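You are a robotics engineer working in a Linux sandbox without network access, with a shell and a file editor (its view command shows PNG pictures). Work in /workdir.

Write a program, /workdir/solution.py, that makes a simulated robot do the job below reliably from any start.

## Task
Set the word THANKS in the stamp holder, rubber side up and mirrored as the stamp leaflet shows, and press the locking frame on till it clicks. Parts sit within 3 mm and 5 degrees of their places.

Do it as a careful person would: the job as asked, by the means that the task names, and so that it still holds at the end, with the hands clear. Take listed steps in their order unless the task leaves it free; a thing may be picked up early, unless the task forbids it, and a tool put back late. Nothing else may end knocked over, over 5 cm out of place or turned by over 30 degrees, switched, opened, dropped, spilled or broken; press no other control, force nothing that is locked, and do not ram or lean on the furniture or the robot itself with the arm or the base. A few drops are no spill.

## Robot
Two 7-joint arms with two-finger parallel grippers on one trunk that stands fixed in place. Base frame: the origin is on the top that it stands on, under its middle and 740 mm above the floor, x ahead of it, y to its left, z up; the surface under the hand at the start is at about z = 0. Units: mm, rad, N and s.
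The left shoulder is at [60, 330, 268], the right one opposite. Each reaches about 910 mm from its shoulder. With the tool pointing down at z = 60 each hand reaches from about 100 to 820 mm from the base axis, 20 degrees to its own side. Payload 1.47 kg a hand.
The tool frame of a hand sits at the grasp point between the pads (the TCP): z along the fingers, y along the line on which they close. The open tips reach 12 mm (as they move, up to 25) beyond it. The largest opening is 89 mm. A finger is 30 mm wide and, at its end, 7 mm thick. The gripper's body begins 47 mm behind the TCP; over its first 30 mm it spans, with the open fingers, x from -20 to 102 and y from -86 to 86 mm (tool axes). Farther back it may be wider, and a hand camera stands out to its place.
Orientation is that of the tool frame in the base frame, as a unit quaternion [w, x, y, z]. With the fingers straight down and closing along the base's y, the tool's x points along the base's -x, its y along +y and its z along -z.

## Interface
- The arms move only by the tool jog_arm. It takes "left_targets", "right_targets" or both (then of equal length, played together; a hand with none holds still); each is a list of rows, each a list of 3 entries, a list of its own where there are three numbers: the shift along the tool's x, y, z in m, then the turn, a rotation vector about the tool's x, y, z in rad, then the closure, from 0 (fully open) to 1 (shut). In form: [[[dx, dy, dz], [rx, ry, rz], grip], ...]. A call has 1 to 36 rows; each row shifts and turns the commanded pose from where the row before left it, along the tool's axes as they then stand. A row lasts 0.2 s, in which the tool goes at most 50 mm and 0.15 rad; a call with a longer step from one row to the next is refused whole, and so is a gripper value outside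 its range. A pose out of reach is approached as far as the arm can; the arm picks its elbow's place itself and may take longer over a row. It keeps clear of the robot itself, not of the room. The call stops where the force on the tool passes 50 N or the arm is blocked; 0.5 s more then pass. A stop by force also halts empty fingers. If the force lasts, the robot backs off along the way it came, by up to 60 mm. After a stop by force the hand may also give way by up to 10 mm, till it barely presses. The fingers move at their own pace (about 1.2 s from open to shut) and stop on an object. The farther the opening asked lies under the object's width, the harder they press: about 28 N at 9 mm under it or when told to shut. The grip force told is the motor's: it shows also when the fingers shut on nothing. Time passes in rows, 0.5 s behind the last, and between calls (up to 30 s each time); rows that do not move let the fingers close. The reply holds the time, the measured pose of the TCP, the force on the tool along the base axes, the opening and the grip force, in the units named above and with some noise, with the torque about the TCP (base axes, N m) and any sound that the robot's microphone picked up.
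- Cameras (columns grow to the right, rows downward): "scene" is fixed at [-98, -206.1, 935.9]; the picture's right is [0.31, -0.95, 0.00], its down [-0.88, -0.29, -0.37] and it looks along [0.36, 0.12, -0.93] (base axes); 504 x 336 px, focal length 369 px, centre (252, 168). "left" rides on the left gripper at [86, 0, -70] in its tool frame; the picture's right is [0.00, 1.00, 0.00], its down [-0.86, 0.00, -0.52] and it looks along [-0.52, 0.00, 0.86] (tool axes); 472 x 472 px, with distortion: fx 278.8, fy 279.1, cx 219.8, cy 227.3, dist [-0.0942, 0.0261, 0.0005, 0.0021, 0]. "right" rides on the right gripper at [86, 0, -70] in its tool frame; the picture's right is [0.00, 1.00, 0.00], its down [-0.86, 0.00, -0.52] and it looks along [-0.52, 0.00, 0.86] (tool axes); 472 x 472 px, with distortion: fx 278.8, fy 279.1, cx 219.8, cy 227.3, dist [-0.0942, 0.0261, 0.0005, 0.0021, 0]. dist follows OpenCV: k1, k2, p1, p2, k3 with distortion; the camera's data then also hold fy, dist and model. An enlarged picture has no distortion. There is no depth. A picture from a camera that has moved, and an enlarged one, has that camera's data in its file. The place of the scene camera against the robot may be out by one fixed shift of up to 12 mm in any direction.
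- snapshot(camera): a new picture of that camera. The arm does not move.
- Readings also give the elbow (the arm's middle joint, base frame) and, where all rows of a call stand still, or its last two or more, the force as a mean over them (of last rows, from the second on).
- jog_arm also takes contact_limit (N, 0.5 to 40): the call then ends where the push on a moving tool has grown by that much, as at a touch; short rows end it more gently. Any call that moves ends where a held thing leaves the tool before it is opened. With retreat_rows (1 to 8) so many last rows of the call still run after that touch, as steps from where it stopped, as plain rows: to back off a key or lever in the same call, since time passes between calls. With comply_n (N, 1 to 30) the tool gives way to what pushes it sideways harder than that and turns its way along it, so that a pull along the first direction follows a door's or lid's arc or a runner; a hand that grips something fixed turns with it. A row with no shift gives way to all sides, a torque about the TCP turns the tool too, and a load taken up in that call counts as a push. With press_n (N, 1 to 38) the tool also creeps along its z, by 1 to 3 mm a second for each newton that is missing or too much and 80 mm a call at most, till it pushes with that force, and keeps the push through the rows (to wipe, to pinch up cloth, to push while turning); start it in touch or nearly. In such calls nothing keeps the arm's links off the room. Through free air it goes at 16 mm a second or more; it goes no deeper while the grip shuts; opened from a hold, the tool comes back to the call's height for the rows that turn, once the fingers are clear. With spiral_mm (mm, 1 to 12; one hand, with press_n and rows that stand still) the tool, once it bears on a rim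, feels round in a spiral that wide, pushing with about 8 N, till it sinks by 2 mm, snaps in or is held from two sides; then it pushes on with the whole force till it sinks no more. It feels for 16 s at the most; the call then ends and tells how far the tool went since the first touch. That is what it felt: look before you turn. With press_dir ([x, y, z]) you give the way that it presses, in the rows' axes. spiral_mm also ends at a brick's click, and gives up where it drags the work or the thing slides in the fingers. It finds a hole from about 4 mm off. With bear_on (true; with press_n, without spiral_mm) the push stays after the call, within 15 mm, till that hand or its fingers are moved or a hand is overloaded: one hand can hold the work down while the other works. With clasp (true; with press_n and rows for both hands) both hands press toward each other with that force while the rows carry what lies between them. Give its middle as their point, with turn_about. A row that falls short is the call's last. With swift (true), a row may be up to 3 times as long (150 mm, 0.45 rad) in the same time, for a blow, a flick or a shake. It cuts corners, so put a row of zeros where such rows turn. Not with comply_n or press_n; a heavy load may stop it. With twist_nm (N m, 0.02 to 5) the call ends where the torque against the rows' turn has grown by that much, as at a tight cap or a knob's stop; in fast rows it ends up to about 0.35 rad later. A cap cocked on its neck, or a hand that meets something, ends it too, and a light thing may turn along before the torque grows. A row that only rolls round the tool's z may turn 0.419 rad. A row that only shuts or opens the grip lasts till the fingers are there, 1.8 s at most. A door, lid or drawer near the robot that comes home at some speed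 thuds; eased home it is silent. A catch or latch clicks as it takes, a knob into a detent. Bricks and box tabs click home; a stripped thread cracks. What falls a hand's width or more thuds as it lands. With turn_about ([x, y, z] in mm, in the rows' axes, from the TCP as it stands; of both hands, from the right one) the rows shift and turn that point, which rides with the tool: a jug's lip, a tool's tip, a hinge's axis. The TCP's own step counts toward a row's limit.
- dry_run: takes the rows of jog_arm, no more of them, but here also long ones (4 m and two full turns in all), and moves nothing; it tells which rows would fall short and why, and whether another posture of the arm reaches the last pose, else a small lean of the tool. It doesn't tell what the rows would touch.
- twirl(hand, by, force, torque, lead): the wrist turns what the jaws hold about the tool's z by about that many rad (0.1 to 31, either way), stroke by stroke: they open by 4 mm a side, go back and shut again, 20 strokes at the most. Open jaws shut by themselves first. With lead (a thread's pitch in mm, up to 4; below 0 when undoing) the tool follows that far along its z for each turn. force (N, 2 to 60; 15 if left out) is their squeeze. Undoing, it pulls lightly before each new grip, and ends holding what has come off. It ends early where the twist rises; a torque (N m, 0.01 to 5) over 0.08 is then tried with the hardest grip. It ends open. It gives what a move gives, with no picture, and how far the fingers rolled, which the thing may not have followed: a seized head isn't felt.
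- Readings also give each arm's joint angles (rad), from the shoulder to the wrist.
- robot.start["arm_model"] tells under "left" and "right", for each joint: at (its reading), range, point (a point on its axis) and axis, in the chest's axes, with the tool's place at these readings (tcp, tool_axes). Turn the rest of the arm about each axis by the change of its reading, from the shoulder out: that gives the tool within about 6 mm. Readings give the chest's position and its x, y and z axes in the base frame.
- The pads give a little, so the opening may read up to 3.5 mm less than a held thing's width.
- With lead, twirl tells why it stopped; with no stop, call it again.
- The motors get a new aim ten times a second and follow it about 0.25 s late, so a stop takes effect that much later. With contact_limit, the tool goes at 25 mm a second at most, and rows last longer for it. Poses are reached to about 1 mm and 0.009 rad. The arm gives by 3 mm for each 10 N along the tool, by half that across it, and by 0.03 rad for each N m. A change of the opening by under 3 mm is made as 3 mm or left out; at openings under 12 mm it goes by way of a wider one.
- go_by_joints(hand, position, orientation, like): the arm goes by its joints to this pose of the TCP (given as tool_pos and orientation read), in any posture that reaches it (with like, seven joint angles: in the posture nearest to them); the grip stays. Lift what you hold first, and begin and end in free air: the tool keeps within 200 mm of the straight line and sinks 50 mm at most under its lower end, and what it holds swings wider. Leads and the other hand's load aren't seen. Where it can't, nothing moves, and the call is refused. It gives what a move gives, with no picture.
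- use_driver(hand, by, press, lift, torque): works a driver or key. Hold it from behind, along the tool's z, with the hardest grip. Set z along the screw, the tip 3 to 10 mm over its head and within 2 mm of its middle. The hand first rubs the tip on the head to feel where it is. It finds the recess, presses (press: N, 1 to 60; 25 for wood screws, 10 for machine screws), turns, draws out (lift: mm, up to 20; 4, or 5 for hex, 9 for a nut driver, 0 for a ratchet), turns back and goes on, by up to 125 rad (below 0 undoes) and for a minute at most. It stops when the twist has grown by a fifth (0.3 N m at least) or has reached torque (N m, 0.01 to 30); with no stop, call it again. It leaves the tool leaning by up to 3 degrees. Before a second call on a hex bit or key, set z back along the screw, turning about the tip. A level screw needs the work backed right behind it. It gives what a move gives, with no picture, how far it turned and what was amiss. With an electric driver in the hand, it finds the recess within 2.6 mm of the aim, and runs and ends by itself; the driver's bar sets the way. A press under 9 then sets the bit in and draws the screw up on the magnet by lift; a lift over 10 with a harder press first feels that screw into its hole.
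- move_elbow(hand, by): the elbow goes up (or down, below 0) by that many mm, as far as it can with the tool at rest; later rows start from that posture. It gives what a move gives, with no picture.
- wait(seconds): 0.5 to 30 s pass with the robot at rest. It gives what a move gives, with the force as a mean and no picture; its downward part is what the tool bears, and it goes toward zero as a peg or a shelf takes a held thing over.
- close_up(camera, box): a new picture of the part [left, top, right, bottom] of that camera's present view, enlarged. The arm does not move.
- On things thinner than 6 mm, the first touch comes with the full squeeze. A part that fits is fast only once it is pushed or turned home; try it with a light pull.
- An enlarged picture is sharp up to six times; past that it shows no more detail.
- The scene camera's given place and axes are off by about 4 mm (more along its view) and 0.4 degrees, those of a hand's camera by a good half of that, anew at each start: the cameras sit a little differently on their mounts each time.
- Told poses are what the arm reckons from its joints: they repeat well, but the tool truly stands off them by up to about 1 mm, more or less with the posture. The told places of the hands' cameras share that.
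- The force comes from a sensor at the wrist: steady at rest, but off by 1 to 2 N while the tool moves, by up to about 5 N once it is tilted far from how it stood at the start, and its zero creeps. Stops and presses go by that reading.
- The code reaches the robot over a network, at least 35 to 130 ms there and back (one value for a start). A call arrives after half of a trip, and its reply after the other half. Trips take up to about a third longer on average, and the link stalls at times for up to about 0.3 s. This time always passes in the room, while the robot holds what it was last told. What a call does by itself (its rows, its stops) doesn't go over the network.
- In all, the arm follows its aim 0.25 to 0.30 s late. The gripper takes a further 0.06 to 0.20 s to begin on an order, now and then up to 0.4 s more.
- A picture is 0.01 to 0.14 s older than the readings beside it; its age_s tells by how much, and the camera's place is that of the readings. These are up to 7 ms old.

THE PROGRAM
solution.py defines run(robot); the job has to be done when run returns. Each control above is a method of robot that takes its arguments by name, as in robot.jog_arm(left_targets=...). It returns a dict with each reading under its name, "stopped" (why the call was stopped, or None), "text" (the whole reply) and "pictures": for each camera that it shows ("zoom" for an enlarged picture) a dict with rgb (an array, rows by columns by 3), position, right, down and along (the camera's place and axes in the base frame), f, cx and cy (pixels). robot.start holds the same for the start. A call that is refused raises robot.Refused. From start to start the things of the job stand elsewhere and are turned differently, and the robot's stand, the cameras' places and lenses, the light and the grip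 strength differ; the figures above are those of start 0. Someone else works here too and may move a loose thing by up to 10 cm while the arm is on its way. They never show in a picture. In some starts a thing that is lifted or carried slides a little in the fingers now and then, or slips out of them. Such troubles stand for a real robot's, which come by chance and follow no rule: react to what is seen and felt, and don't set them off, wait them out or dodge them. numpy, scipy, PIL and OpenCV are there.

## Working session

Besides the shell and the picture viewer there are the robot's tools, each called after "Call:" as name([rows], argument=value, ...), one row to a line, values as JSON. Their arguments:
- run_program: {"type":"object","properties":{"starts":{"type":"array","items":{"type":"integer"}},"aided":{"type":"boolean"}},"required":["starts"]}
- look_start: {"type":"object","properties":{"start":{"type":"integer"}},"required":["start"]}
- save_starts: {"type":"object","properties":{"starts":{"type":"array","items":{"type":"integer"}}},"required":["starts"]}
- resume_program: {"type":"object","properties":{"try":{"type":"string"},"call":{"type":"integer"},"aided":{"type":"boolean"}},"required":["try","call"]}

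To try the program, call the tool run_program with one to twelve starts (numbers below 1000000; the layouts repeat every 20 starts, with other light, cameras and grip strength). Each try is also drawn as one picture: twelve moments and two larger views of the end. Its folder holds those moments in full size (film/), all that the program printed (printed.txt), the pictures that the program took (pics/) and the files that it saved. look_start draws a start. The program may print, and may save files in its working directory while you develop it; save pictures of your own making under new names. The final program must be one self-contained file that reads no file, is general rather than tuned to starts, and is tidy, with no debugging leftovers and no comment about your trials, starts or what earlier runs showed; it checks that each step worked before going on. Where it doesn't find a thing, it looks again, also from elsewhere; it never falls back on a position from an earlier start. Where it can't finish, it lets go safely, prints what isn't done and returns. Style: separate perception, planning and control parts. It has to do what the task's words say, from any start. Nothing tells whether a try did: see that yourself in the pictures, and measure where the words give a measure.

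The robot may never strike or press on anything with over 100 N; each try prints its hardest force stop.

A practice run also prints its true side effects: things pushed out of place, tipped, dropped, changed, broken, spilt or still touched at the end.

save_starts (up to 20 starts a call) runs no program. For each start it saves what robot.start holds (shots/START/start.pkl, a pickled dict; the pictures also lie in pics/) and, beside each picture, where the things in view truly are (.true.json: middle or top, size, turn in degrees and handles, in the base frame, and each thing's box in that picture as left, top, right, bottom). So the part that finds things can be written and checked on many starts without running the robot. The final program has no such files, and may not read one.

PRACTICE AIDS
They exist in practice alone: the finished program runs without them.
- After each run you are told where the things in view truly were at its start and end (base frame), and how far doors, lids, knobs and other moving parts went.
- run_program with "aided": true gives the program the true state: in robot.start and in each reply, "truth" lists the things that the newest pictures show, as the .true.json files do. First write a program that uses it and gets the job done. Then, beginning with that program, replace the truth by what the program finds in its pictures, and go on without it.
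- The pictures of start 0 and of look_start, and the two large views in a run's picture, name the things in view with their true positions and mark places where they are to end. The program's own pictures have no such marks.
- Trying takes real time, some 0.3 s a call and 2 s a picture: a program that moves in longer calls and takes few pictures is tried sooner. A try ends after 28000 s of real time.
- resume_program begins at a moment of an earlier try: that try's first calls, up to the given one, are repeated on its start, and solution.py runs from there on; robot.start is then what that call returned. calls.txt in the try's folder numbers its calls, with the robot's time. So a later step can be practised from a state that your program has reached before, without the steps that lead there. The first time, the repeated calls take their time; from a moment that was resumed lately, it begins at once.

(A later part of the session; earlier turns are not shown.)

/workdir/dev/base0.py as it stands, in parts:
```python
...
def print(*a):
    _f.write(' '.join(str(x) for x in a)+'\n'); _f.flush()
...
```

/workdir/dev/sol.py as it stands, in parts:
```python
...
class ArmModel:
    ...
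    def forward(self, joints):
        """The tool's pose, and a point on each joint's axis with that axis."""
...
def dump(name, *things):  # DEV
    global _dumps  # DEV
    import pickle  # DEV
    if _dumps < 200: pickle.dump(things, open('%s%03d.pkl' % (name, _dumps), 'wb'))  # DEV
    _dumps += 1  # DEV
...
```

```bash
cd /workdir/dev; sed -n 380,740p src/p7_job.py; cat src/p9_dev.py
```

```text
            self.scene.frame = place
        else:
            self.scene.loose[name] = settled(place)
            self.planner.laid_at.append(place)

    # ---- Fitting parts together

    def look_at_holder(self, hand):
        """Measure the held part and the holder in the same pictures."""
        views = self.check_hold(hand)
        if hand.holding is not FRAME:
            views.append(hand.camera.look(apply(self.scene.holder, (0, 0, HOLDER_HEIGHT)), 100))
        if not self.refit_holder(views, self.scene.holder, hand.shape.solids(hand.part, 0.7)):
            raise Mishap('the holder is no longer where it was')

    def line_up(self, hand, goal, corners, tolerance):
        """Bring the held part to a pose as finely as the joints allow: they move in small jumps, so go on till it fits."""
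        arm = hand.arm
        for tries in range(14):
            miss = apply(inverse(goal) @ hand.part, corners) - corners
            lateral = np.abs(miss[:, :2]).max()
            if lateral < tolerance * (1 + 0.1 * tries) and np.abs(miss[:, 2]).max() < 0.9:
                break
            target = blend(arm.tool, hand.tool_for(goal), 0.65 if lateral < 1 else 1.0)
            start = lifted_to(shifted(arm.tool, Z * 1.5), target[2, 3])
            if stopped := arm.follow([start, *line(start, lifted_to(target, start[2, 3])), target]):
                raise Mishap(f'the part was stopped while it was lined up: {stopped}')
            arm.rest()
        note('lined up', tries, miss.mean(0), lateral)  # DEV

    def sink_in(self, hand, seat_now, depth, corners, tolerance):
        """Lower the held part into a seat that it has to enter a depth above; False if it keeps landing on the rim."""
        arm = hand.arm

        def over_rim(height):
            return shifted(seat_now(), Z * (depth + height))

        def height():
            return apply(inverse(seat_now()), hand.part[:3, 3])[2]

        if arm.move(hand.tool_for(over_rim(4)), 5, contact_limit=4):
            arm.rise(6)
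        for dither in self.DITHER:
            self.look_at_holder(hand)
            self.line_up(hand, over_rim(2) @ pose(at=(*dither, 0)), corners, tolerance)
            arm.move(shifted(arm.tool, -Z * (height() + 2)), 2, contact_limit=3.5)
            note('PLUNGE', dither, apply(inverse(seat_now()), hand.part[:3, 3]))  # DEV
            if 3 < height() < depth - 3:
                arm.move(shifted(arm.tool, -Z * (height() + 2)), 2, contact_limit=8)
                note('PUSH', apply(inverse(seat_now()), hand.part[:3, 3]))  # DEV
            if height() < 5:
                return True
            arm.rise(depth + 4 - height())
        return False

    # ---- The steps

    def fetch(self, letter):
        """Pick a letter's peg up; where it or its pocket is hemmed in, pick a neighbour up instead, to move it aside."""
        scene, loose = self.scene, self.scene.loose
        if letter not in loose:
            raise Mishap(f'the {letter} was not found')
        if later := [other for other in WORD[WORD.index(letter):] if other in scene.seated]:
            letter = later[-1]
            scene.seated.remove(letter)
            loose[letter] = scene.holder @ seat(letter)
        if self.take_peg(letter, due=not later):
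            return
        dump('nograsp', vars(self.scene), letter, dict(self.planner.ruled_out))  # DEV
        self.planner.ruled_out.clear()
        for distance, other in sorted((gap(at, loose[letter])[0], other) for other, at in loose.items()):
            if distance < 170 and other not in {letter, *self.moved_aside} and self.take_peg(other, due=False):
                self.moved_aside.add(other)
                return
        raise Mishap(f'no grasp was found for the {letter}')

    def take_peg(self, letter, due):
        """Pick a peg up after a close look; False if there is no grasp for it."""
        scene = self.scene
        for _ in range(4):
            peg = scene.loose[letter]
            purpose, grasp = self.hover_for(self.planner.peg_grasps(letter, due), peg)
            if grasp is None:
                return False
            view = self.hands[grasp.hand].camera.look(middle_of(peg), 40)
            dump('peg', pack(view), letter, middle_of(peg), vars(scene))  # DEV
            fit = find_peg(view, letter, middle_of(peg), scene, peg)
            if fit is None:
                raise Mishap(f'the {letter} is no longer where it was')
            seen = fit.pose
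            if letter in SAME_UPSIDE_DOWN or not stands(seen):
                seen = min((seen, seen @ HALF_TURN), key=lambda at: gap(at, peg)[1])
            scene.loose[letter] = seen
            note('hover', letter, purpose, grasp.hand, 'tip', apply(grasp.tool, (0, 0, 25)), 'tool z', (seen @ grasp.tool)[:3, 2], seen[:3, 3], gap(seen, peg), round(fit.support, 2)); snap(view, [(PEG, seen)])  # DEV
            if is_near(seen, peg, 6, 12) and np.isfinite(self.planner.hand_cost(
                    grasp.hand, seen @ grasp.tool, grasp.opening, self.planner.relief([letter]))):
                self.take(letter, grasp, seen, purpose)
                return True
        raise Mishap(f'the {letter} could not be pinned down')

    def insert_peg(self, hand):
        """Lower the held peg into its pocket, let go of it and see that it sits."""
        letter, scene = hand.holding, self.scene

        def seat_now():
            return self.planner.seated_pose(letter, inverse(hand.part_in_tool))

        if not self.go(hand, hand.tool_for(shifted(seat_now(), Z * 44)), then=[hand.tool_for(seat_now())]):
            hand.purpose = 'stand'
            return
        self.look_at_holder(hand)
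        room = self.planner.room_in_row(letter, inverse(hand.part_in_tool))
        note('room', room, self.planner.foot_seen(inverse(hand.part_in_tool)))  # DEV
        if room < 0.8:
            hand.purpose = 'stand'
            return
        hand.arm.travel(hand.tool_for(shifted(seat_now(), Z * 40)))
        if not self.sink_in(hand, seat_now, POCKET_DEPTH, PEG_CORNERS[:8:2], 0.17):
            hand.purpose = 'stand'
            return
        self.let_go(hand)
        scene.seated.add(letter)
        self.check_seats([letter])

    def check_seats(self, letters):
        """See from where the hand is that pegs sit in their pockets."""
        scene, camera = self.scene, self.worker.camera
        views = [camera.look(apply(scene.holder, (0, 0, HOLDER_HEIGHT)), 100)]
        views += [camera.look(middle_of(scene.holder @ seat(letter)), 35) for letter in letters]
        if not self.refit_holder(views, scene.holder):
            self.word_checked = False
        astray = {letter for letter, view in zip(letters, views[1:]) if not is_seated(view, letter, scene)}
        if astray:
            dump('seat', pack(views[0]), pack(views[1]), vars(scene), letters[0])  # DEV
            scene.seated -= astray
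            raise Mishap(f'not properly in the holder: {", ".join(sorted(astray))}')

    def check_word(self):
        """Look along the whole row before the frame goes on."""
        hand, scene = self.worker, self.scene
        self.bring_in(hand)
        hand.arm.set_opening(WIDEST)
        top = apply(scene.holder, (0, 0, HOLDER_HEIGHT))
        if not self.go(hand, hand.camera.tool_facing(top, scene.holder[:3, :3] @ tool_axes(np.pi), 200)):
            raise Mishap('there is no way to look at the word')
        hand.arm.rest()
        self.check_seats(WORD)
        self.word_checked = True

    def fetch_frame(self):
        """Pick the frame up after a close look; where the fingers have no room for that, drag it clear."""
        scene = self.scene
        if scene.frame is None:
            raise Mishap('the frame was not found')
        if lies_flat(scene.frame) and scene.frame[2, 2] < 0:
            self.bring_in(self.hands[HELPER])
        for _ in range(3):
            frame = scene.frame
            purpose, grasp = self.hover_for(self.planner.frame_grasps(frame), frame)
            if grasp is None:
                self.planner.ruled_out.clear()
                raise Mishap('no grasp was found for the frame')
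            note('hover frame', purpose, grasp.hand, grasp.tool[:3, 3], grasp.opening)  # DEV
            if not self.refit_frame([self.hands[grasp.hand].camera.look(frame[:3, 3], 110)], frame, 0.7):
                raise Mishap('the frame is no longer where it was')
            if is_near(scene.frame, frame, 5, 5):
                return self.drag_frame(grasp) if purpose == 'drag' else self.take(FRAME, grasp, scene.frame, purpose)
        raise Mishap('the frame could not be pinned down')

    def drag_frame(self, hook):
        """Put the shut fingertips into the frame's window and draw it aside."""
        arm, frame = self.hands[hook.hand].arm, self.scene.frame
        tool = frame @ hook.tool
        arm.travel(tool @ pose(at=-Z * 28))
        arm.move(tool, 4, contact_limit=4)
        note('HOOK', gap(arm.tool, tool), hook.tool[:3, 3])  # DEV
        if gap(arm.tool, tool)[0] < 3:
            arm.follow(self.planner.drag(frame, tool), contact_limit=8)
        else:
            self.planner.rule_out(hook.hand, tool, 8, 9)
        arm.move(arm.tool @ pose(at=-Z * 30))
        self.word_checked = False
        self.take_stock()

    def hand_over(self, giver):
        """Turn the frame face up by passing it to the other hand."""
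        taker = next(hand for hand in self.hands.values() if hand is not giver)
        back, width = pose(at=-Z * 70), 2 * FRAME_HALF[1]
        giver.purpose = 'lay'
        taker.arm.set_opening(width + 24)
        giving, taking = self.planner.meeting(giver.side, giver.part_in_tool)
        if not (self.go(giver, giving @ back, then=[giving]) and self.go(taker, taking @ back, then=[taking])):
            raise Mishap('the hands found no way to meet')
        giver.arm.travel(giving)
        self.check_hold(giver)
        taking = giver.arm.tool @ inverse(giving) @ self.planner.meeting(giver.side, giver.part_in_tool)[1]
        if not taker.arm.move(taking, 5, contact_limit=5):
            taker.arm.set_opening(0)
        passed = abs(taker.arm.opening - width) < 4
        leaver = giver if passed else taker
        note('PASSED', passed, taker.arm.opening)  # DEV
        if passed:
            taker.grip(FRAME, giver.part, 'lay')
            taker.taken_from, giver.holding = giver.taken_from, None
        leaver.arm.set_opening(width + 24)
        leaver.arm.travel(leaver.arm.tool @ back @ back)
        taker.arm.travel(taker.arm.tool @ pose(at=-Z * 40))

    def lay_frame_on(self, hand):
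        """Lower the held frame around the pegs and let go of it."""
        scene, depth = self.scene, PEG_BODY_TOP - POCKET_DEPTH + 1.5

        def seat_now():
            at = scene.holder @ FRAME_SEAT
            return at if hand.part_in_tool[0, 0] < 0 else at @ HALF_TURN

        hand.purpose = 'lay'
        if not self.go(hand, hand.tool_for(shifted(seat_now(), Z * (depth + 20))), then=[hand.tool_for(seat_now())]):
            return
        self.check_hold(hand)
        hand.arm.travel(hand.tool_for(shifted(seat_now(), Z * (depth + 18))))
        if self.sink_in(hand, seat_now, depth, FRAME_CORNERS, 0.3):
            scene.frame = hand.part
            self.let_go(hand)

    def press_frame(self):
        """Press on both long sides of the frame with the fingertips till it clicks."""
        scene, hand = self.scene, self.worker
        arm, clicks = hand.arm, self.link.clicks

        def pressing():
            return scene.holder @ FRAME_SEAT @ pose(tool_axes(np.pi), (0, 0, FRAME_HEIGHT + finger_reach(PRESS_OPENING)))

        def look():
            arm.rest()
            views = [hand.camera.look(apply(scene.holder, (x, 0, HOLDER_HEIGHT)), 55) for x in (-45, 45)]
            dump('frameon', [pack(view) for view in views], vars(scene))  # DEV
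            if not (self.refit_holder(views, scene.holder)
                    and self.refit_frame(views, scene.holder @ FRAME_SEAT, 0.65) and scene.frame_height() < 6):
                raise Mishap('the frame does not lie around the pegs')
            note('frame height', scene.frame_height())  # DEV

        arm.set_opening(WIDEST)
        above = shifted(pressing(), Z * 70)
        if is_near(arm.tool, above, 70, 30):
            arm.travel(above)
        elif not self.go(hand, above, then=[pressing()]):
            raise Mishap('the frame is out of reach')
        look()
        arm.set_opening(PRESS_OPENING)
        arm.travel(shifted(pressing(), Z * 28))
        arm.move(shifted(pressing(), -Z * 3), 3, contact_limit=4)
        note('TOUCH frame', apply(inverse(pressing()), arm.tool[:3, 3]))  # DEV
        if gap(arm.tool, pressing())[0] > 7:
            raise Mishap('the fingers did not come down on the frame')
        for force in (24, 28, 33, 38):
            arm.jog(arm.rows([arm.tool] * 8), press_n=force)
            note('PRESS', force, apply(inverse(pressing()), arm.tool[:3, 3]), self.link.clicks)  # DEV
            if self.link.clicks > clicks:
                break
        arm.rise(70)
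        arm.set_opening(WIDEST)
        self.locked = self.link.clicks > clicks
        look()
        if not self.locked:
            raise Mishap('the frame did not click')

    # ---- The whole

    def advance(self):
        """Take the next step toward the finished stamp."""
        scene = self.scene
        hand = next((hand for hand in self.hands.values() if hand.holding is not None), None)
        letter = next((letter for letter in WORD if letter not in scene.seated), None)
        if hand and hand.purpose == 'flip':
            self.hand_over(hand)
        elif hand and hand.purpose != 'insert':
            self.set_down(hand)
        elif hand:
            (self.lay_frame_on if hand.holding is FRAME else self.insert_peg)(hand)
        elif letter:
            self.fetch(letter)
        elif not self.word_checked:
            self.check_word()
        elif scene.frame_height() > 6:
            self.fetch_frame()
        else:
            self.press_frame()

    def lift_hands(self):
        for hand in self.hands.values():
            hand.feel()
            if hand.arm.tool[2, 3] < CARRY_HEIGHTS[0]:
                hand.arm.rise(CARRY_HEIGHTS[0] - hand.arm.tool[2, 3])

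    def take_stock(self):
        """Get clear of the things, and see where they are now."""
        self.lift_hands()
        for hand in self.hands.values():
            if hand.holding is FRAME:
                self.set_down(hand)
        self.survey()

    def work(self):
        """Go on step by step, and take stock after each mishap, till the frame is locked or nothing helps."""
        self.back_off()
        steps = collections.Counter()
        while not self.locked and self.mishaps < self.MISHAPS_IN_A_ROW and steps[len(self.scene.seated)] < self.STEPS_PER_PART:
            try:
                if self.mishaps or not steps:
                    self.take_stock()
                steps[len(self.scene.seated)] += 1
                self.advance()
                self.mishaps = 0
            except Mishap as mishap:
                note('MISHAP', mishap)  # DEV
                print(f'Looking again: {mishap}')
                self.mishaps += 1

    def empty_hands(self):
        """Put down what is still held: on a free place, or else on whatever lies under it."""
        self.lift_hands()
        for hand in self.hands.values():
            if hand.holding is not None:
                hand.purpose = 'drop'
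                try:
                    self.set_down(hand)
                except Mishap:
                    hand.arm.move(shifted(hand.arm.tool, -Z * hand.arm.tool[2, 3]), 5, contact_limit=4)
                    self.let_go(hand)

    def withdraw(self):
        """Take the hands away from the stamp."""
        self.lift_hands()
        for hand in self.hands.values():
            self.park(hand)

    def report(self):
        if unset := [letter for letter in WORD if letter not in self.scene.seated]:
            print(f'Not done: these letters are not set: {", ".join(unset)}.')
        print('The word is set and the frame has clicked on.' if self.locked else 'Not done: the frame has not clicked on.')


def run(robot):
    job = Job(robot)
    for stage in (job.work, job.empty_hands, job.withdraw):
        try:
            stage()
        except Exception as error:  # whatever went wrong, the hands still have to let go and get clear
            import traceback; traceback.print_exc()  # DEV
            print(f'Stopped: {error}')
    job.report()
_log = None  # DEV
def note(*a):  # DEV
    global _log  # DEV
    if _log is None: _log = open('log.txt', 'w'); np.set_printoptions(precision=2, suppress=True, linewidth=250)  # DEV
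    _log.write(' '.join(('%.2f' % x if isinstance(x, float) else str(np.array(x)) if isinstance(x, tuple) else str(x)) for x in a) + '\n'); _log.flush()  # DEV
def extras(r):  # DEV
    return ' / '.join(l for l in r['text'].split('\n') if l and not l.startswith(('left_', 'right_', 'chest', 'clock', 'right joints', 'left joints', 'stopped in row')))[:300]  # DEV
_snaps = 0  # DEV
def snap(view, things, blockers=()):  # DEV
    global _snaps  # DEV
    im = np.clip(view.rgb, 0, 255).astype('u1')[:, :, ::-1].copy()  # DEV
    for shape, at in things:  # DEV
        w = apply(at, shape.edges_seen(apply(inverse(at), view.eye))[0]); w = w[view.shows(w, blockers=blockers)]  # DEV
        for q in view.project(w): cv2.circle(im, (int(q[0] * 16), int(q[1] * 16)), 14, (255, 255, 0), -1, cv2.LINE_AA, 4)  # DEV
    cv2.imwrite('snap%03d.jpg' % _snaps, im); note('  snap', _snaps); _snaps += 1  # DEV
_dumps = 0  # DEV
def dump(name, *things):  # DEV
    global _dumps  # DEV
    import pickle  # DEV
    if _dumps < 200: pickle.dump(things, open('%s%03d.pkl' % (name, _dumps), 'wb'))  # DEV
    _dumps += 1  # DEV
def pack(view):  # DEV
    return dict(png=cv2.imencode('.png', np.clip(view.rgb + 0.5, 0, 255).astype('u1'))[1], told=view.told, pose=view.pose, f=view.f, centre=view.centre, blockers=[(b.half, b.pose) for b in view.blockers])  # DEV
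def unpack(d):  # DEV
    v = View(dict(right=d['told'][:3, 0], down=d['told'][:3, 1], along=d['told'][:3, 2], position=d['told'][:3, 3], f=d['f'], cx=d['centre'][0] + 0.5, cy=d['centre'][1] + 0.5, rgb=cv2.imdecode(d['png'], 1)), blockers=[Box(-h, h, at) for h, at in d['blockers']])  # DEV
    v.pose = d['pose']; return v  # DEV
```

```bash
cd /workdir; ls runs/035_start51 | head -80 | tr '\n' ' '; echo; grep -n -E "declined|MISHAP|no route|leant" runs/035_start51/log.txt | cut -c1-330 | head -50
```

```text
calls.txt fallen016.pkl fallen037.pkl film film.png held007.pkl held008.pkl held009.pkl held018.pkl held025.pkl held026.pkl held028.pkl held029.pkl held031.pkl held039.pkl held040.pkl held042.pkl held043.pkl held044.pkl held047.pkl held048.pkl held050.pkl held051.pkl held053.pkl log.txt nograsp045.pkl peg000.pkl peg001.pkl peg002.pkl peg003.pkl peg004.pkl peg005.pkl peg006.pkl peg010.pkl peg011.pkl peg012.pkl peg013.pkl peg014.pkl peg015.pkl peg017.pkl peg019.pkl peg020.pkl peg021.pkl peg022.pkl peg023.pkl peg024.pkl peg027.pkl peg030.pkl peg032.pkl peg033.pkl peg034.pkl peg035.pkl peg036.pkl peg038.pkl peg041.pkl peg046.pkl peg049.pkl peg052.pkl pics printed.txt route054.pkl route055.pkl route056.pkl route057.pkl route058.pkl route059.pkl route060.pkl route061.pkl route062.pkl route063.pkl route064.pkl route065.pkl route066.pkl route067.pkl route068.pkl route069.pkl route070.pkl route071.pkl route072.pkl route073.pkl 
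104:MISHAP the fingers shut to 0.0 mm
173:MISHAP dropped
276:MISHAP dropped
569:  declined go_by_joints was refused: it found no way there; nothing moved
570:  declined go_by_joints was refused: it found no way there; nothing moved
571:  declined go_by_joints was refused: it found no way there; nothing moved
573:  declined go_by_joints was refused: it found no way there; nothing moved
574:  declined go_by_joints was refused: it found no way there; nothing moved
576:  declined go_by_joints was refused: it found no way there; nothing moved
577:no route right [282.51 313.41  76.75] [ 1.19  0.59 -0.04  0.97  0.31  1.3   2.35]
578:  declined go_by_joints was refused: it found no way there; nothing moved
579:  declined go_by_joints was refused: it found no way there; nothing moved
580:  declined go_by_joints was refused: it found no way there; nothing moved
581:  swing r [302.9 259.2 367.2] q [1.01 0.74 0.08 0.62 0.29 1.76 1.66] [ 0.23  1.46  0.08 -2.05  0.29  0.57  4.25] stopped (right hand): the arm was blocked; the commanded pose is now the measured one the right forearm leant on something, up to 51 N / stops so far: 1 / stopped (right hand): the arm was blocked; the commanded p
582:MISHAP the right arm was stopped on its way: stopped (right hand): the arm was blocked; the commanded pose is now the measured one
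583:no route right [253.73 -51.83 388.89] [1.01 0.73 0.08 0.63 0.29 1.76 1.66]
584:no route right [264.74  85.22 316.75] [1.01 0.73 0.08 0.63 0.29 1.76 1.66]
585:no route right [ 271.37 -203.5   320.86] [1.01 0.73 0.08 0.63 0.29 1.76 1.66]
586:no route right [337.16 216.03 218.24] [1.01 0.73 0.08 0.63 0.29 1.76 1.66]
587:no route right [188.6  -26.2  253.73] [1.01 0.73 0.08 0.63 0.29 1.76 1.66]
588:MISHAP the board, the leaflet or the holder was not found
589:no route right [261.03 -73.17 388.89] [1.01 0.73 0.08 0.63 0.29 1.76 1.66]
590:no route right [272.04  63.87 316.75] [1.01 0.73 0.08 0.63 0.29 1.76 1.66]
591:no route right [ 278.67 -224.84  320.86] [1.01 0.73 0.08 0.63 0.29 1.76 1.66]
592:no route right [344.46 194.69 218.24] [1.01 0.73 0.08 0.63 0.29 1.76 1.66]
593:no route right [195.9  -47.54 253.73] [1.01 0.73 0.08 0.63 0.29 1.76 1.66]
594:MISHAP the board, the leaflet or the holder was not found
595:no route right [274.23 -38.19 388.89] [1.01 0.73 0.08 0.63 0.29 1.76 1.66]
596:no route right [285.24  98.86 316.75] [1.01 0.73 0.08 0.63 0.29 1.76 1.66]
597:no route right [ 291.87 -189.85  320.86] [1.01 0.73 0.08 0.63 0.29 1.76 1.66]
598:no route right [357.66 229.68 218.24] [1.01 0.73 0.08 0.63 0.29 1.76 1.66]
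599:no route right [209.1  -12.56 253.73] [1.01 0.73 0.08 0.63 0.29 1.76 1.66]
600:MISHAP the board, the leaflet or the holder was not found
601:no route right [230.09 -62.47 388.89] [1.01 0.73 0.08 0.63 0.29 1.76 1.66]
602:no route right [241.1   74.58 316.75] [1.01 0.73 0.08 0.63 0.29 1.76 1.66]
603:no route right [ 247.73 -214.13  320.86] [1.01 0.73 0.08 0.63 0.29 1.76 1.66]
604:no route right [313.52 205.4  218.24] [1.01 0.73 0.08 0.63 0.29 1.76 1.66]
605:no route right [164.95 -36.84 253.73] [1.01 0.73 0.08 0.63 0.29 1.76 1.66]
606:MISHAP the board, the leaflet or the holder was not found
607:no route right [284.95 -73.33 388.89] [1.01 0.73 0.08 0.63 0.29 1.76 1.66]
608:no route right [295.95  63.71 316.75] [1.01 0.73 0.08 0.63 0.29 1.76 1.66]
609:no route right [ 302.58 -225.    320.86] [1.01 0.73 0.08 0.63 0.29 1.76 1.66]
610:no route right [368.38 194.53 218.24] [1.01 0.73 0.08 0.63 0.29 1.76 1.66]
611:no route right [219.81 -47.7  253.73] [1.01 0.73 0.08 0.63 0.29 1.76 1.66]
612:MISHAP the board, the leaflet or the holder was not found
613:no route right [251.84 -28.27 388.89] [1.01 0.73 0.08 0.63 0.29 1.76 1.66]
614:no route right [262.84 108.78 316.75] [1.01 0.73 0.08 0.63 0.29 1.76 1.66]
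615:no route right [ 269.47 -179.93  320.86] [1.01 0.73 0.08 0.63 0.29 1.76 1.66]
616:no route right [335.27 239.6  218.24] [1.01 0.73 0.08 0.63 0.29 1.76 1.66]
617:no route right [186.7   -2.64 253.73] [1.01 0.73 0.08 0.63 0.29 1.76 1.66]
```

```bash
cd /workdir; grep -c declined runs/0[23]*/log.txt | grep -v ':0' ; grep -h declined runs/0*/log.txt | cut -c1-400 | sort | uniq -c | sort -rn | head
```

```text
runs/020_start14/log.txt:5
runs/021_start0/log.txt:508
runs/021_start13/log.txt:108
runs/021_start14/log.txt:436
runs/021_start19/log.txt:209
runs/021_start3/log.txt:376
runs/021_start7/log.txt:16
runs/021_start9/log.txt:112
runs/022_start11/log.txt:400
runs/022_start14/log.txt:29
runs/022_start3/log.txt:94
runs/022_start7/log.txt:19
runs/022_start9/log.txt:6
runs/025_start11/log.txt:388
runs/025_start14/log.txt:8
runs/025_start3/log.txt:8
runs/025_start7/log.txt:3
runs/025_start9/log.txt:2
runs/026_start22/log.txt:9
runs/026_start28/log.txt:20
runs/026_start31/log.txt:25
runs/026_start33/log.txt:8
runs/027_start33/log.txt:12
runs/030_start24/log.txt:10
runs/031_start24/log.txt:8
runs/033_start24/log.txt:9
runs/033_start26/log.txt:12
runs/033_start30/log.txt:11
runs/034_start42/log.txt:3
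runs/034_start45/log.txt:4
runs/034_start47/log.txt:11
runs/034_start48/log.txt:8
runs/034_start53/log.txt:10
runs/034_start56/log.txt:9
runs/035_start40/log.txt:1
runs/035_start43/log.txt:5
runs/035_start49/log.txt:19
runs/035_start51/log.txt:9
runs/035_start54/log.txt:32
runs/035_start57/log.txt:4
   3097   declined go_by_joints was refused: it found no way there; nothing moved
```

```bash
cd /workdir; sed -n 545,582p runs/035_start51/log.txt | cut -c1-260; grep -n go_by runs/035_start51/calls.txt | tail -12 | cut -c1-330
```

```text
  jog l 1 {} [275.8 331.5  81.9] q [-0.02 -0.21  0.    2.71  0.01  1.1   0.35] F [-0.2, 0.3, 0.5] op 35.50 None 
set down lay [267.97 352.56  13.49]
  snap 73
held [-0.01  0.01  0.01] [-0.14 -0.1  -0.12] 0.92 168
  jog l 1 {} [275.6 332.9  76. ] q [-0.02 -0.19  0.    2.72  0.01  1.08  0.35] F [0.3, 0.5, 0.5] op 35.50 None 
  jog l 7 {'contact_limit': 5} [275.6 332.6  41.8] q [-0.02 -0.08  0.    2.74  0.01  0.94  0.35] F [-0.3, 0.2, 0.3] op 35.50 None 
  jog l 9 {'contact_limit': 4} [275.4 332.   35. ] q [-0.02 -0.05  0.    2.74  0.01  0.92  0.35] F [-0.3, 0.1, 1.1] op 35.50 stopped in row 5 (left hand): the force on the tool changed by as much as was asked; the commanded pose now lies on the row's line, as 
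  jog l 1 {} [275.4 332.1  35. ] q [-0.02 -0.05  0.    2.74  0.01  0.92  0.35] F [0.0, 0.3, 0.2] op 45.60 None 
  jog l 3 {} [275.1 332.   90. ] q [-0.02 -0.24  0.    2.71  0.01  1.13  0.35] F [0.1, 0.3, 0.3] op 45.60 None 
  jog l 2 {} [275.3 332.6 159.9] q [-0.02 -0.4   0.    2.61  0.01  1.38  0.35] F [-0.1, 0.1, 0.3] op 45.60 None 
  swing l [-110.2  660.   329.8] q [-1.96 -0.37 -0.07  2.11 -0.02  1.4  -2.02] [ 0.09 -0.   -0.08 -0.   -0.02 -0.    0.02] None 
  swing r [260.1  40.3 199.8] q [ 0.97 -0.13  0.1   2.27  0.01  1.    2.11] [-0.11 -0.    0.1   0.    0.01 -0.   -0.01] None 
  swing r [276.1 330.3 105.4] q [ 1.2   0.7  -0.    1.5   0.43  0.68  2.12] [-0.    0.   -0.   -0.01 -0.    0.01 -0.  ] None 
  jog r 1 {} [276.7 331.   92.2] q [1.2  0.72 0.01 1.51 0.44 0.64 2.11] F [0.7, -0.6, 0.3] op 34.00 None 
  peg A [(np.float64(1.75), 0.86, 97), (np.float64(1.75), 0.86, 97), (np.float64(1.44), 0.54, 97)]
hover A stand right tip [-0.    2.13 13.71] tool z [-0.13  0.37 -0.92] [267.75 350.79  13.49] [1.79 0.  ] 0.86
  snap 74
  jog r 1 {} [275.3 328.4  78.9] q [1.2  0.74 0.01 1.52 0.44 0.62 2.1 ] F [0.9, -0.6, 0.4] op 34.00 None 
  jog r 9 {'contact_limit': 5} [275.9 328.2  36.5] q [1.18 0.81 0.03 1.52 0.46 0.55 2.06] F [0.9, -0.8, 0.6] op 34.00 None 
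  jog r 1 {} [275.9 328.2  36.5] q [1.18 0.81 0.03 1.52 0.46 0.55 2.06] F [0.9, -0.7, 0.7] op 19.90 None 
  jog r 3 {} [275.4 327.8  91.2] q [1.2  0.72 0.01 1.52 0.44 0.64 2.11] F [0.9, -0.7, 0.4] op 19.90 None 
  snap 75
held [-0.08 -0.2   0.41] [-0.28  0.28  0.28] 0.90 229
  jog r 1 {} [275.3 327.8 104.9] q [1.2  0.69 0.   1.52 0.43 0.67 2.12] F [0.8, -0.7, 0.3] op 19.90 None 
  declined go_by_joints was refused: it found no way there; nothing moved
  declined go_by_joints was refused: it found no way there; nothing moved
  declined go_by_joints was refused: it found no way there; nothing moved
  jog r 5 {} [277.2 327.4 280.5] q [ 1.2   0.54 -0.04  1.26  0.33  1.06  2.27] F [0.9, -0.4, 0.4] op 19.90 None 
  declined go_by_joints was refused: it found no way there; nothing moved
  declined go_by_joints was refused: it found no way there; nothing moved
  jog r 3 {} [277.  327.6 360.1] q [ 1.19  0.59 -0.04  0.97  0.31  1.3   2.35] F [0.6, -0.8, 0.6] op 19.90 None 
  declined go_by_joints was refused: it found no way there; nothing moved
no route right [282.51 313.41  76.75] [ 1.19  0.59 -0.04  0.97  0.31  1.3   2.35]
  declined go_by_joints was refused: it found no way there; nothing moved
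  declined go_by_joints was refused: it found no way there; nothing moved
  declined go_by_joints was refused: it found no way there; nothing moved
  swing r [302.9 259.2 367.2] q [1.01 0.74 0.08 0.62 0.29 1.76 1.66] [ 0.23  1.46  0.08 -2.05  0.29  0.57  4.25] stopped (right hand): the arm was blocked; the commanded pose is now the measured one the right forearm leant on something, up to 51 N / stops so f
MISHAP the right arm was stopped on its way: stopped (right hand): the arm was blocked; the commanded pose is now the measured one
744:744 652.7 s go_by_joints
749:749 657.0 s go_by_joints
754:754 661.3 s go_by_joints
759:759 665.2 s go_by_joints
767:767 671.3 s go_by_joints
781:781 684.8 s go_by_joints
794:794 702.8 s go_by_joints
798:798 709.2 s go_by_joints
799:799 710.9 s go_by_joints
817:817 730.7 s go_by_joints
997:997 785.9 s go_by_joints
998:998 791.1 s go_by_joints
```

```bash
cd /workdir; cat dev/t_view.py; cat dev/dumps.py; grep -h "swing" runs/03[3-5]*/log.txt | grep -v " None" | cut -c1-400 | head
```

```text
from dumps import *
import pickle, types
np.set_printoptions(precision=2, suppress=True, linewidth=200)
sol.note=lambda *a: None
def job_for(k):
    st=pickle.load(open('/workdir/shots/%d/start.pkl'%k,'rb'))
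    return Job(types.SimpleNamespace(start=st))
job=job_for(0); hand=job.worker
if __name__=='__main__':
    cands=list(Job.VIEWPOINTS)+[((x,y,z),(385,y2,0)) for x in (200,230,260,290) for y,y2 in ((-180,-200),(-230,-260),(-290,-300)) for z in (300,350,400)]
    for position, point in cands:
        goal=hand.camera.tool_for(position, np.subtract(point, position), Y)
        j=hand.model.posture(goal)
        print(position, point, goal[:3,3].round(), j, hand.model.strain(j), j is not None and hand.model.limbs(j).max(0).round(), j is not None and hand.model.limbs(j)[:,1].min().round())
import sys; sys.path.insert(0,'/workdir/dev')
import pickle, glob, cv2, numpy as np
import sol; from sol import *
class U(pickle.Unpickler):
    def find_class(self, m, n):
        return getattr(sol, n) if hasattr(sol, n) and m.startswith(('<', '__main__')) else super().find_class(m, n)
def load(f): return U(open(f,'rb')).load()
def scene_of(d):
    s=Scene(); s.__dict__.update(d); return s
def bgr(v): return np.clip(v.rgb,0,255).astype('u1')[:,:,::-1].copy()
def draw(v, shape, at, im=None, col=(255,255,0)):
    im = bgr(v) if im is None else im
    w = apply(at, shape.edges_seen(apply(inverse(at), v.eye))[0])
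    for q in v.project(w): cv2.circle(im, (int(q[0]*16), int(q[1]*16)), 14, col, -1, cv2.LINE_AA, 4)
    return im
  swing r [301.9  18.1 109.1] q [ 0.87  0.03  0.1   2.38 -0.    0.74 -0.33] [-0.11 -0.07  0.1   0.08 -0.   -0.01  0.27] stopped (right hand): the held thing left the tool; the commanded pose is now the measured one stopped (right hand): the held thing left the tool; the commanded pose is now the measured one
  swing r [328.5 197.7 128. ] q [ 1.08  0.51  0.02  1.65 -0.    0.99  0.61] [ 0.    0.19  0.02 -0.3  -0.02  0.11  1.11] stopped (right hand): the held thing left the tool; the commanded pose is now the measured one stopped (right hand): the held thing left the tool; the commanded pose is now the measured one
  swing r [265.7 112.  104.8] q [ 1.    0.16  0.11  2.27  0.11  0.59 -0.62] [-0.08 -0.63  0.11  0.83 -0.29 -1.43  2.19] stopped (right hand): the held thing left the tool; the commanded pose is now the measured one stopped (right hand): the held thing left the tool; the commanded pose is now the measured one
  swing r [276.8  96.7 112. ] q [ 1.13  0.18  0.07  2.2  -0.42  0.77 -1.37] [ 0.32 -0.01  0.06 -0.05 -1.67 -0.29  0.94] stopped (right hand): the held thing left the tool; the commanded pose is now the measured one stopped (right hand): the held thing left the tool; the commanded pose is now the measured one
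  swing r [342.5  24.3 140.4] q [ 0.9   0.06 -0.    2.24  0.01  0.84 -0.92] [ 0.03  0.17 -0.   -0.25 -0.    0.07 -0.22] stopped (right hand): the held thing left the tool; the commanded pose is now the measured one stopped (right hand): the held thing left the tool; the commanded pose is now the measured one
  swing r [302.9 259.2 367.2] q [1.01 0.74 0.08 0.62 0.29 1.76 1.66] [ 0.23  1.46  0.08 -2.05  0.29  0.57  4.25] stopped (right hand): the arm was blocked; the commanded pose is now the measured one the right forearm leant on something, up to 51 N / stops so far: 1 / stopped (right hand): the arm was blocked; the commanded pose is now the measured one
  swing r [273.5 264.4 130.5] q [ 1.19  0.64  0.05  1.42 -0.04  1.07 -0.46] [ 0.06  0.83  0.05 -1.2  -0.04  0.37 -0.03] stopped (right hand): the held thing left the tool; the commanded pose is now the measured one stopped (right hand): the held thing left the tool; the commanded pose is now the measured one
```

```bash
cd /workdir; cat > dev/t_swings.py <<'E'
import re,glob,numpy as np,sys
np.set_printoptions(precision=2,suppress=True,linewidth=220)
rows=[]
for d in sorted(glob.glob('/workdir/runs/0[23]*_start*')):
    if int(d.split('/')[-1][:3])<26: continue
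    try: calls=[l.split() for l in open(d+'/calls.txt') if l[0].isdigit()]; log=open(d+'/log.txt').read().split('\n')
    except Exception: continue
    durs=[float(calls[i][1])-float(calls[i-1][1]) for i in range(1,len(calls)) if calls[i][3]=='go_by_joints']
    last={}; sw=[]
    for l in log:
        m=re.match(r'\s+(jog|swing) ([lr]) .*?(\[[^\]]*\]) q \[([^\]]*)\]',l)
        if m:
            q=np.array(m[4].split(),float)
            if m[1]=='swing': sw.append((m[2],last.get(m[2]),q,'stopped' in l))
            last[m[2]]=q
    if len(sw)!=len(durs): print(d,len(sw),len(durs)); continue
    rows+=[(d[-11:],s,a,b,t) for (s,a,b,st),t in zip(sw,durs) if a is not None and not st]
import pickle; pickle.dump(rows,open('/tmp/swings.pkl','wb'))
m=np.array([np.abs(b-a).max() for _,_,a,b,_ in rows]); t=np.array([r[4] for r in rows])
print(len(rows))
for lo in np.arange(0,6,0.5):
    k=(m>=lo)&(m<lo+.5)
    if k.any(): print(lo,k.sum(),np.percentile(t[k],[0,10,50,90,100]))
E
python3 dev/t_swings.py; head -5 runs/035_start51/calls.txt
```

```text
/workdir/runs/028_start24 27 26
/workdir/runs/028_start26 31 30
/workdir/runs/028_start30 31 30
/workdir/runs/028_start32 31 30
/workdir/runs/028_start36 31 30
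/workdir/runs/028_start38 30 29
/workdir/runs/029_start24 12 35
/workdir/runs/030_start24 125 148
/workdir/runs/031_start24 87 110
/workdir/runs/032_start21 12 11
/workdir/runs/032_start24 14 13
/workdir/runs/032_start26 15 14
/workdir/runs/032_start30 13 12
/workdir/runs/033_start21 68 67
/workdir/runs/033_start24 56 55
/workdir/runs/033_start26 80 79
/workdir/runs/033_start30 62 61
/workdir/runs/034_start42 64 63
/workdir/runs/034_start45 55 54
/workdir/runs/034_start47 76 75
/workdir/runs/034_start48 81 80
/workdir/runs/034_start53 66 65
/workdir/runs/034_start56 40 39
/workdir/runs/035_start40 75 74
/workdir/runs/035_start43 37 36
/workdir/runs/035_start49 137 136
/workdir/runs/035_start51 71 70
/workdir/runs/035_start54 163 162
/workdir/runs/035_start57 60 59
462
0.0 120 [0.8 1.2 1.5 2.2 4.2]
0.5 138 [1.4  1.5  1.7  2.43 4.5 ]
1.0 52 [2.  2.2 2.4 2.7 3.3]
1.5 73 [2.5 2.7 3.  3.3 4. ]
2.0 21 [3.2 3.3 3.4 3.7 3.8]
2.5 6 [3.9  3.9  4.   4.25 4.3 ]
3.0 11 [4.3 4.4 4.5 4.8 5. ]
3.5 9 [5.   5.   5.1  5.62 6.1 ]
4.0 8 [5.6  5.6  5.65 5.7  5.7 ]
4.5 18 [6.1  6.2  6.45 6.66 7.1 ]
5.0 6 [6.5  6.55 6.8  6.9  6.9 ]
1 0.9 s go_by_joints
2 2.4 s go_by_joints
3 3.4 s wait
4 4.5 s wait
5 4.5 s dry_run
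```

```bash
cd /workdir; sed -i "s/calls=\[l.split() for l in open(d+'\/calls.txt') if l\[0\].isdigit()\]/calls=[['0','0','s','x']]+[l.split() for l in open(d+'\/calls.txt') if l[0].isdigit()]/" dev/t_swings.py; cat >> dev/t_swings.py <<'E'
res=t-(0.9+1.2*m)
for i in np.argsort(-res)[:25]: print(rows[i][0],rows[i][1],rows[i][2],rows[i][3],round(t[i],1),round(m[i],2),round(res[i],1))
E
python3 dev/t_swings.py
```

```text
/workdir/runs/029_start24 12 36
/workdir/runs/030_start24 125 149
/workdir/runs/031_start24 87 111
1829
0.0 327 [0.8 1.1 1.4 2.1 4.2]
0.5 435 [1.4 1.5 1.7 2.4 4.5]
1.0 265 [1.9 2.1 2.5 2.7 3.3]
1.5 389 [2.5 2.7 3.  3.3 4.1]
2.0 115 [3.1 3.3 3.5 3.8 5.2]
2.5 65 [3.5  3.8  4.1  4.46 4.9 ]
3.0 54 [4.2 4.3 4.6 5.  5.2]
3.5 52 [4.8  5.   5.2  5.79 6.1 ]
4.0 39 [5.2 5.3 5.7 6.1 6.4]
4.5 71 [5.9 6.2 6.5 6.7 7.1]
5.0 17 [6.4 6.5 6.8 7.  7.2]
027_start33 r [ 1.09 -0.14 -0.02  2.25 -0.    1.03 -1.96] [ 0.78 -0.72  0.    2.68  0.01  1.19 -1.97] 4.5 0.58 2.9
026_start28 r [ 0.79 -0.73 -0.01  2.68 -0.    1.19 -1.51] [ 0.38 -0.96 -0.01  2.48 -0.01  1.63 -1.49] 4.2 0.44 2.8
035_start49 r [ 1.14  0.03  0.1   2.13 -0.18  1.2   2.54] [ 0.73 -0.72  0.04  2.68  0.03  1.19  2.5 ] 4.3 0.75 2.5
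026_start28 r [ 0.98 -0.14  0.1   2.25  0.01  1.03 -1.51] [ 0.79 -0.72 -0.01  2.67  0.    1.19 -1.5 ] 3.7 0.58 2.1
026_start28 r [ 1.03 -0.14  0.05  2.25  0.01  1.03 -1.51] [ 0.79 -0.73 -0.01  2.68 -0.    1.19 -1.51] 3.6 0.59 2.0
026_start22 r [ 0.64 -0.71 -0.04  2.71  0.37  1.42 -2.25] [ 1.07 -0.13  0.    2.27  0.    1.   -2.25] 3.5 0.58 1.9
026_start22 r [ 1.29 -0.33  0.03  2.58 -0.1   0.9  -1.4 ] [ 0.79 -0.72 -0.01  2.67  0.    1.19 -1.4 ] 3.4 0.5 1.9
026_start33 r [ 1.07 -0.19  0.01  2.1  -0.    1.24 -1.94] [ 0.78 -0.72  0.    2.68  0.    1.19 -1.94] 3.2 0.58 1.6
034_start47 l [ 0.5  -0.74 -0.02  2.28 -0.01  1.6  -2.65] [-1.96 -0.36 -0.07  2.11 -0.03  1.4  -2.02] 5.2 2.46 1.3
034_start47 r [ 1.06 -0.3   0.04  2.68  0.02  0.75 -0.47] [ 1.38 -0.05 -0.03  2.52  0.58  0.75 -1.97] 4.0 1.5 1.3
028_start38 r [ 0.95  0.12  0.05  2.21 -0.    0.81 -0.56] [ 0.88 -0.16  0.01  2.42  0.    0.88 -0.69] 2.5 0.28 1.3
028_start38 r [ 0.94  0.06  0.04  2.28 -0.01  0.8  -0.58] [ 0.72 -0.21 -0.07  2.62 -0.02  0.73  0.32] 3.2 0.9 1.2
026_start21 r [ 0.82 -0.44 -0.    2.01  0.17  1.6  -2.38] [ 0.88 -0.09  0.09  1.91  0.26  1.31 -2.32] 2.5 0.35 1.2
034_start45 r [ 0.74 -0.24  0.05  2.61  0.03  0.77 -0.81] [ 0.9   0.03  0.28  2.36 -0.02  0.75 -0.52] 2.4 0.29 1.2
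034_start56 l [ 0.65 -0.67 -0.02  2.34 -0.01  1.47 -2.5 ] [ 0.38 -0.97 -0.02  2.48 -0.01  1.63 -2.48] 2.4 0.3 1.1
034_start48 l [ 0.58 -0.74 -0.02  2.48 -0.01  1.39 -2.57] [-0.36 -0.91 -0.04  2.74 -0.03  1.31 -2.54] 3.1 0.94 1.1
032_start26 r [ 0.89 -0.18 -0.01  2.43 -0.01  0.89 -0.74] [ 1.01 -0.27  0.06  2.6  -0.19  0.72  1.06] 4.1 1.8 1.0
027_start39 r [ 0.74 -0.11  0.12  2.5  -0.06  0.82 -0.67] [ 0.38 -0.11  0.    2.52  0.    0.73 -1.07] 2.4 0.4 1.0
026_start22 r [ 0.79 -0.72 -0.01  2.67  0.    1.19 -1.4 ] [ 1.21  0.17  0.09  2.02 -1.39  1.13  2.1 ] 6.1 3.5 1.0
026_start38 r [ 0.81 -0.44 -0.    2.01  0.17  1.59 -2.38] [ 0.88 -0.1   0.09  1.92  0.27  1.31 -2.32] 2.3 0.34 1.0
026_start38 r [ 0.82 -0.44 -0.    2.01  0.17  1.59 -2.38] [ 0.88 -0.1   0.09  1.92  0.27  1.31 -2.32] 2.3 0.34 1.0
034_start48 r [ 0.8  -0.29  0.    2.54  0.    0.89 -0.77] [ 0.76  0.07 -0.03  2.35 -0.01  0.72 -0.84] 2.3 0.36 1.0
027_start25 r [ 0.75 -0.24  0.04  2.62  0.02  0.76 -0.8 ] [ 0.92  0.04  0.27  2.35 -0.02  0.75 -0.51] 2.2 0.29 1.0
026_start38 r [ 0.92  0.39  0.03  1.63  0.48  1.05 -2.58] [ 1.   -0.13  0.07  2.26  0.01  1.01 -2.59] 2.6 0.63 0.9
027_start39 r [ 0.65 -0.48  0.02  2.84  0.06  0.87  0.31] [ 1.03  0.17 -0.    2.13 -0.06  0.92 -0.5 ] 2.8 0.81 0.9
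```

```bash
cd /workdir; grep -h "  dry" runs/0[23]*/log.txt | sed -E 's/[0-9]+(\.[0-9]+)?/N/g' | cut -c1-300 | sort | uniq -c | sort -rn | head -20; cd dev; python3 - <<'E'
from t_view import *
m=hand.model
print(m.range.T); print(m.zero); print(m.points); print(m.axes); print(m.tool)
for q in ([0.78,-0.72,0,2.68,0,1.19,-1.97],[0.78,-0.72,0,2.68,0,1.19,2.5],[0,0,0,0,0,0,0]):
    t,p,a=m.forward(np.array(q)); print(t); print(p)
E
```

```text
      7   dry right hand would fall short: row N (row N: the arm would meet the robot's body; short by N mm and N rad; no clear posture reaches the last pose from here; it does with the tool turned by [N, N, -N] rad about the base axes)
      6   dry right hand would fall short: row N, N (row N: the arm would meet the other arm; short by N mm and N rad; another posture of the arm reaches the last pose)
      6   dry right hand would fall short: row N (row N: the arm would meet the other arm; short by N mm and N rad; no clear posture reaches the last pose from here; it does with the tool turned by [N, N, N] rad about the base axes)
      5   dry right hand would fall short: row N, N (row N: the arm would meet the other arm; short by N mm and N rad; no clear posture reaches the last pose from here)
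      5   dry right hand would fall short: row N (row N: the arm would meet the other arm; short by N mm and N rad; no clear posture reaches the last pose from here; it does with the tool turned by [N, N, -N] rad about the base axes)
      4   dry right hand would fall short: row N (row N: the arm would meet the other arm; short by N mm and N rad; no clear posture reaches the last pose from here; it does with the tool turned by [N, -N, N] rad about the base axes)
      2   dry right hand would fall short: row N (row N: the arm would meet the other arm; short by N mm and N rad; no clear posture reaches the last pose from here; it does with the tool turned by [-N, -N, -N] rad about the base axes)
      1   dry right hand would fall short: row N, N (row N: the arm would meet the robot's body; short by N mm and N rad; no clear posture reaches the last pose from here; it does with the tool turned by [-N, N, -N] rad about the base axes)
      1   dry right hand would fall short: row N, N (row N: the arm would meet the other arm; short by N mm and N rad; no clear posture reaches the last pose from here; it does with the tool turned by [N, N, N] rad about the base axes)
      1   dry right hand would fall short: row N (row N: the arm would meet the other arm; short by N mm and N rad; no clear posture reaches the last pose from here; it does with the tool turned by [N, -N, -N] rad about the base axes)
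      1   dry right hand would fall short: row N (row N: the arm would meet the other arm; short by N mm and N rad; no clear posture reaches the last pose from here; it does with the tool turned by [-N, N, N] rad about the base axes)
      1   dry left hand would fall short: row N (row N: the arm would meet the other arm; short by N mm and N rad; no clear posture reaches the last pose from here; it does with the tool turned by [-N, N, N] rad about the base axes)
[[-3.05 -2.02 -3.05 -0.05 -3.05 -1.66 -3.05]
 [ 3.05  2.06  3.05  3.16  3.05  3.11  3.05]]
[ 1.26 -0.8  -0.73  2.26 -0.5   1.54 -2.42]
[[  60.13 -330.08  268.  ]
 [  60.13 -330.08  268.  ]
 [  -3.89 -531.    471.5 ]
 [  37.71 -515.69  499.6 ]
 [ 320.83 -316.37  558.2 ]
 [ 320.83 -316.37  558.2 ]
 [ 378.21 -266.25  461.4 ]]
[[ 0.    0.    1.  ]
 [-0.95  0.3   0.  ]
 [-0.22 -0.69  0.69]
 [-0.57  0.67  0.48]
 [ 0.75  0.66 -0.03]
 [-0.66  0.75 -0.  ]
 [ 0.   -0.   -1.  ]]
[[  -1.     -0.      0.    378.61]
 [  -0.      1.     -0.   -266.35]
 [  -0.     -0.     -1.    311.6 ]
 [   0.      0.      0.      1.  ]]
[[  -0.92    0.38   -0.01  249.49]
 [   0.38    0.92   -0.01 -142.64]
 [   0.     -0.01   -1.    217.22]
 [   0.      0.      0.      1.  ]]
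[[  60.13 -330.08  268.  ]
 [  60.13 -330.08  268.  ]
 [ -77.15 -466.01  488.36]
 [ -49.09 -438.19  522.9 ]
 [ 197.02 -194.57  464.61]
 [ 197.02 -194.57  464.61]
 [ 250.46 -141.71  367.02]]
[[  -0.15   -0.99   -0.01  249.6 ]
 [  -0.99    0.15   -0.01 -142.64]
 [   0.01    0.01   -1.    217.22]
 [   0.      0.      0.      1.  ]]
[[  60.13 -330.08  268.  ]
 [  60.13 -330.08  268.  ]
 [ -77.15 -466.01  488.36]
 [ -49.09 -438.19  522.9 ]
 [ 197.02 -194.57  464.61]
 [ 197.02 -194.57  464.61]
 [ 250.46 -141.71  367.02]]
[[  -1.      0.      0.    -40.79]
 [  -0.     -1.      0.   -330.03]
 [   0.      0.      1.   1150.25]
 [   0.      0.      0.      1.  ]]
[[  60.13 -330.08  268.  ]
 [  60.13 -330.08  268.  ]
 [  60.19 -330.08  561.06]
 [ 112.67 -330.03  560.97]
 [  35.21 -330.05  903.49]
 [  35.21 -330.05  903.49]
 [ -40.77 -330.1  1000.45]]
```

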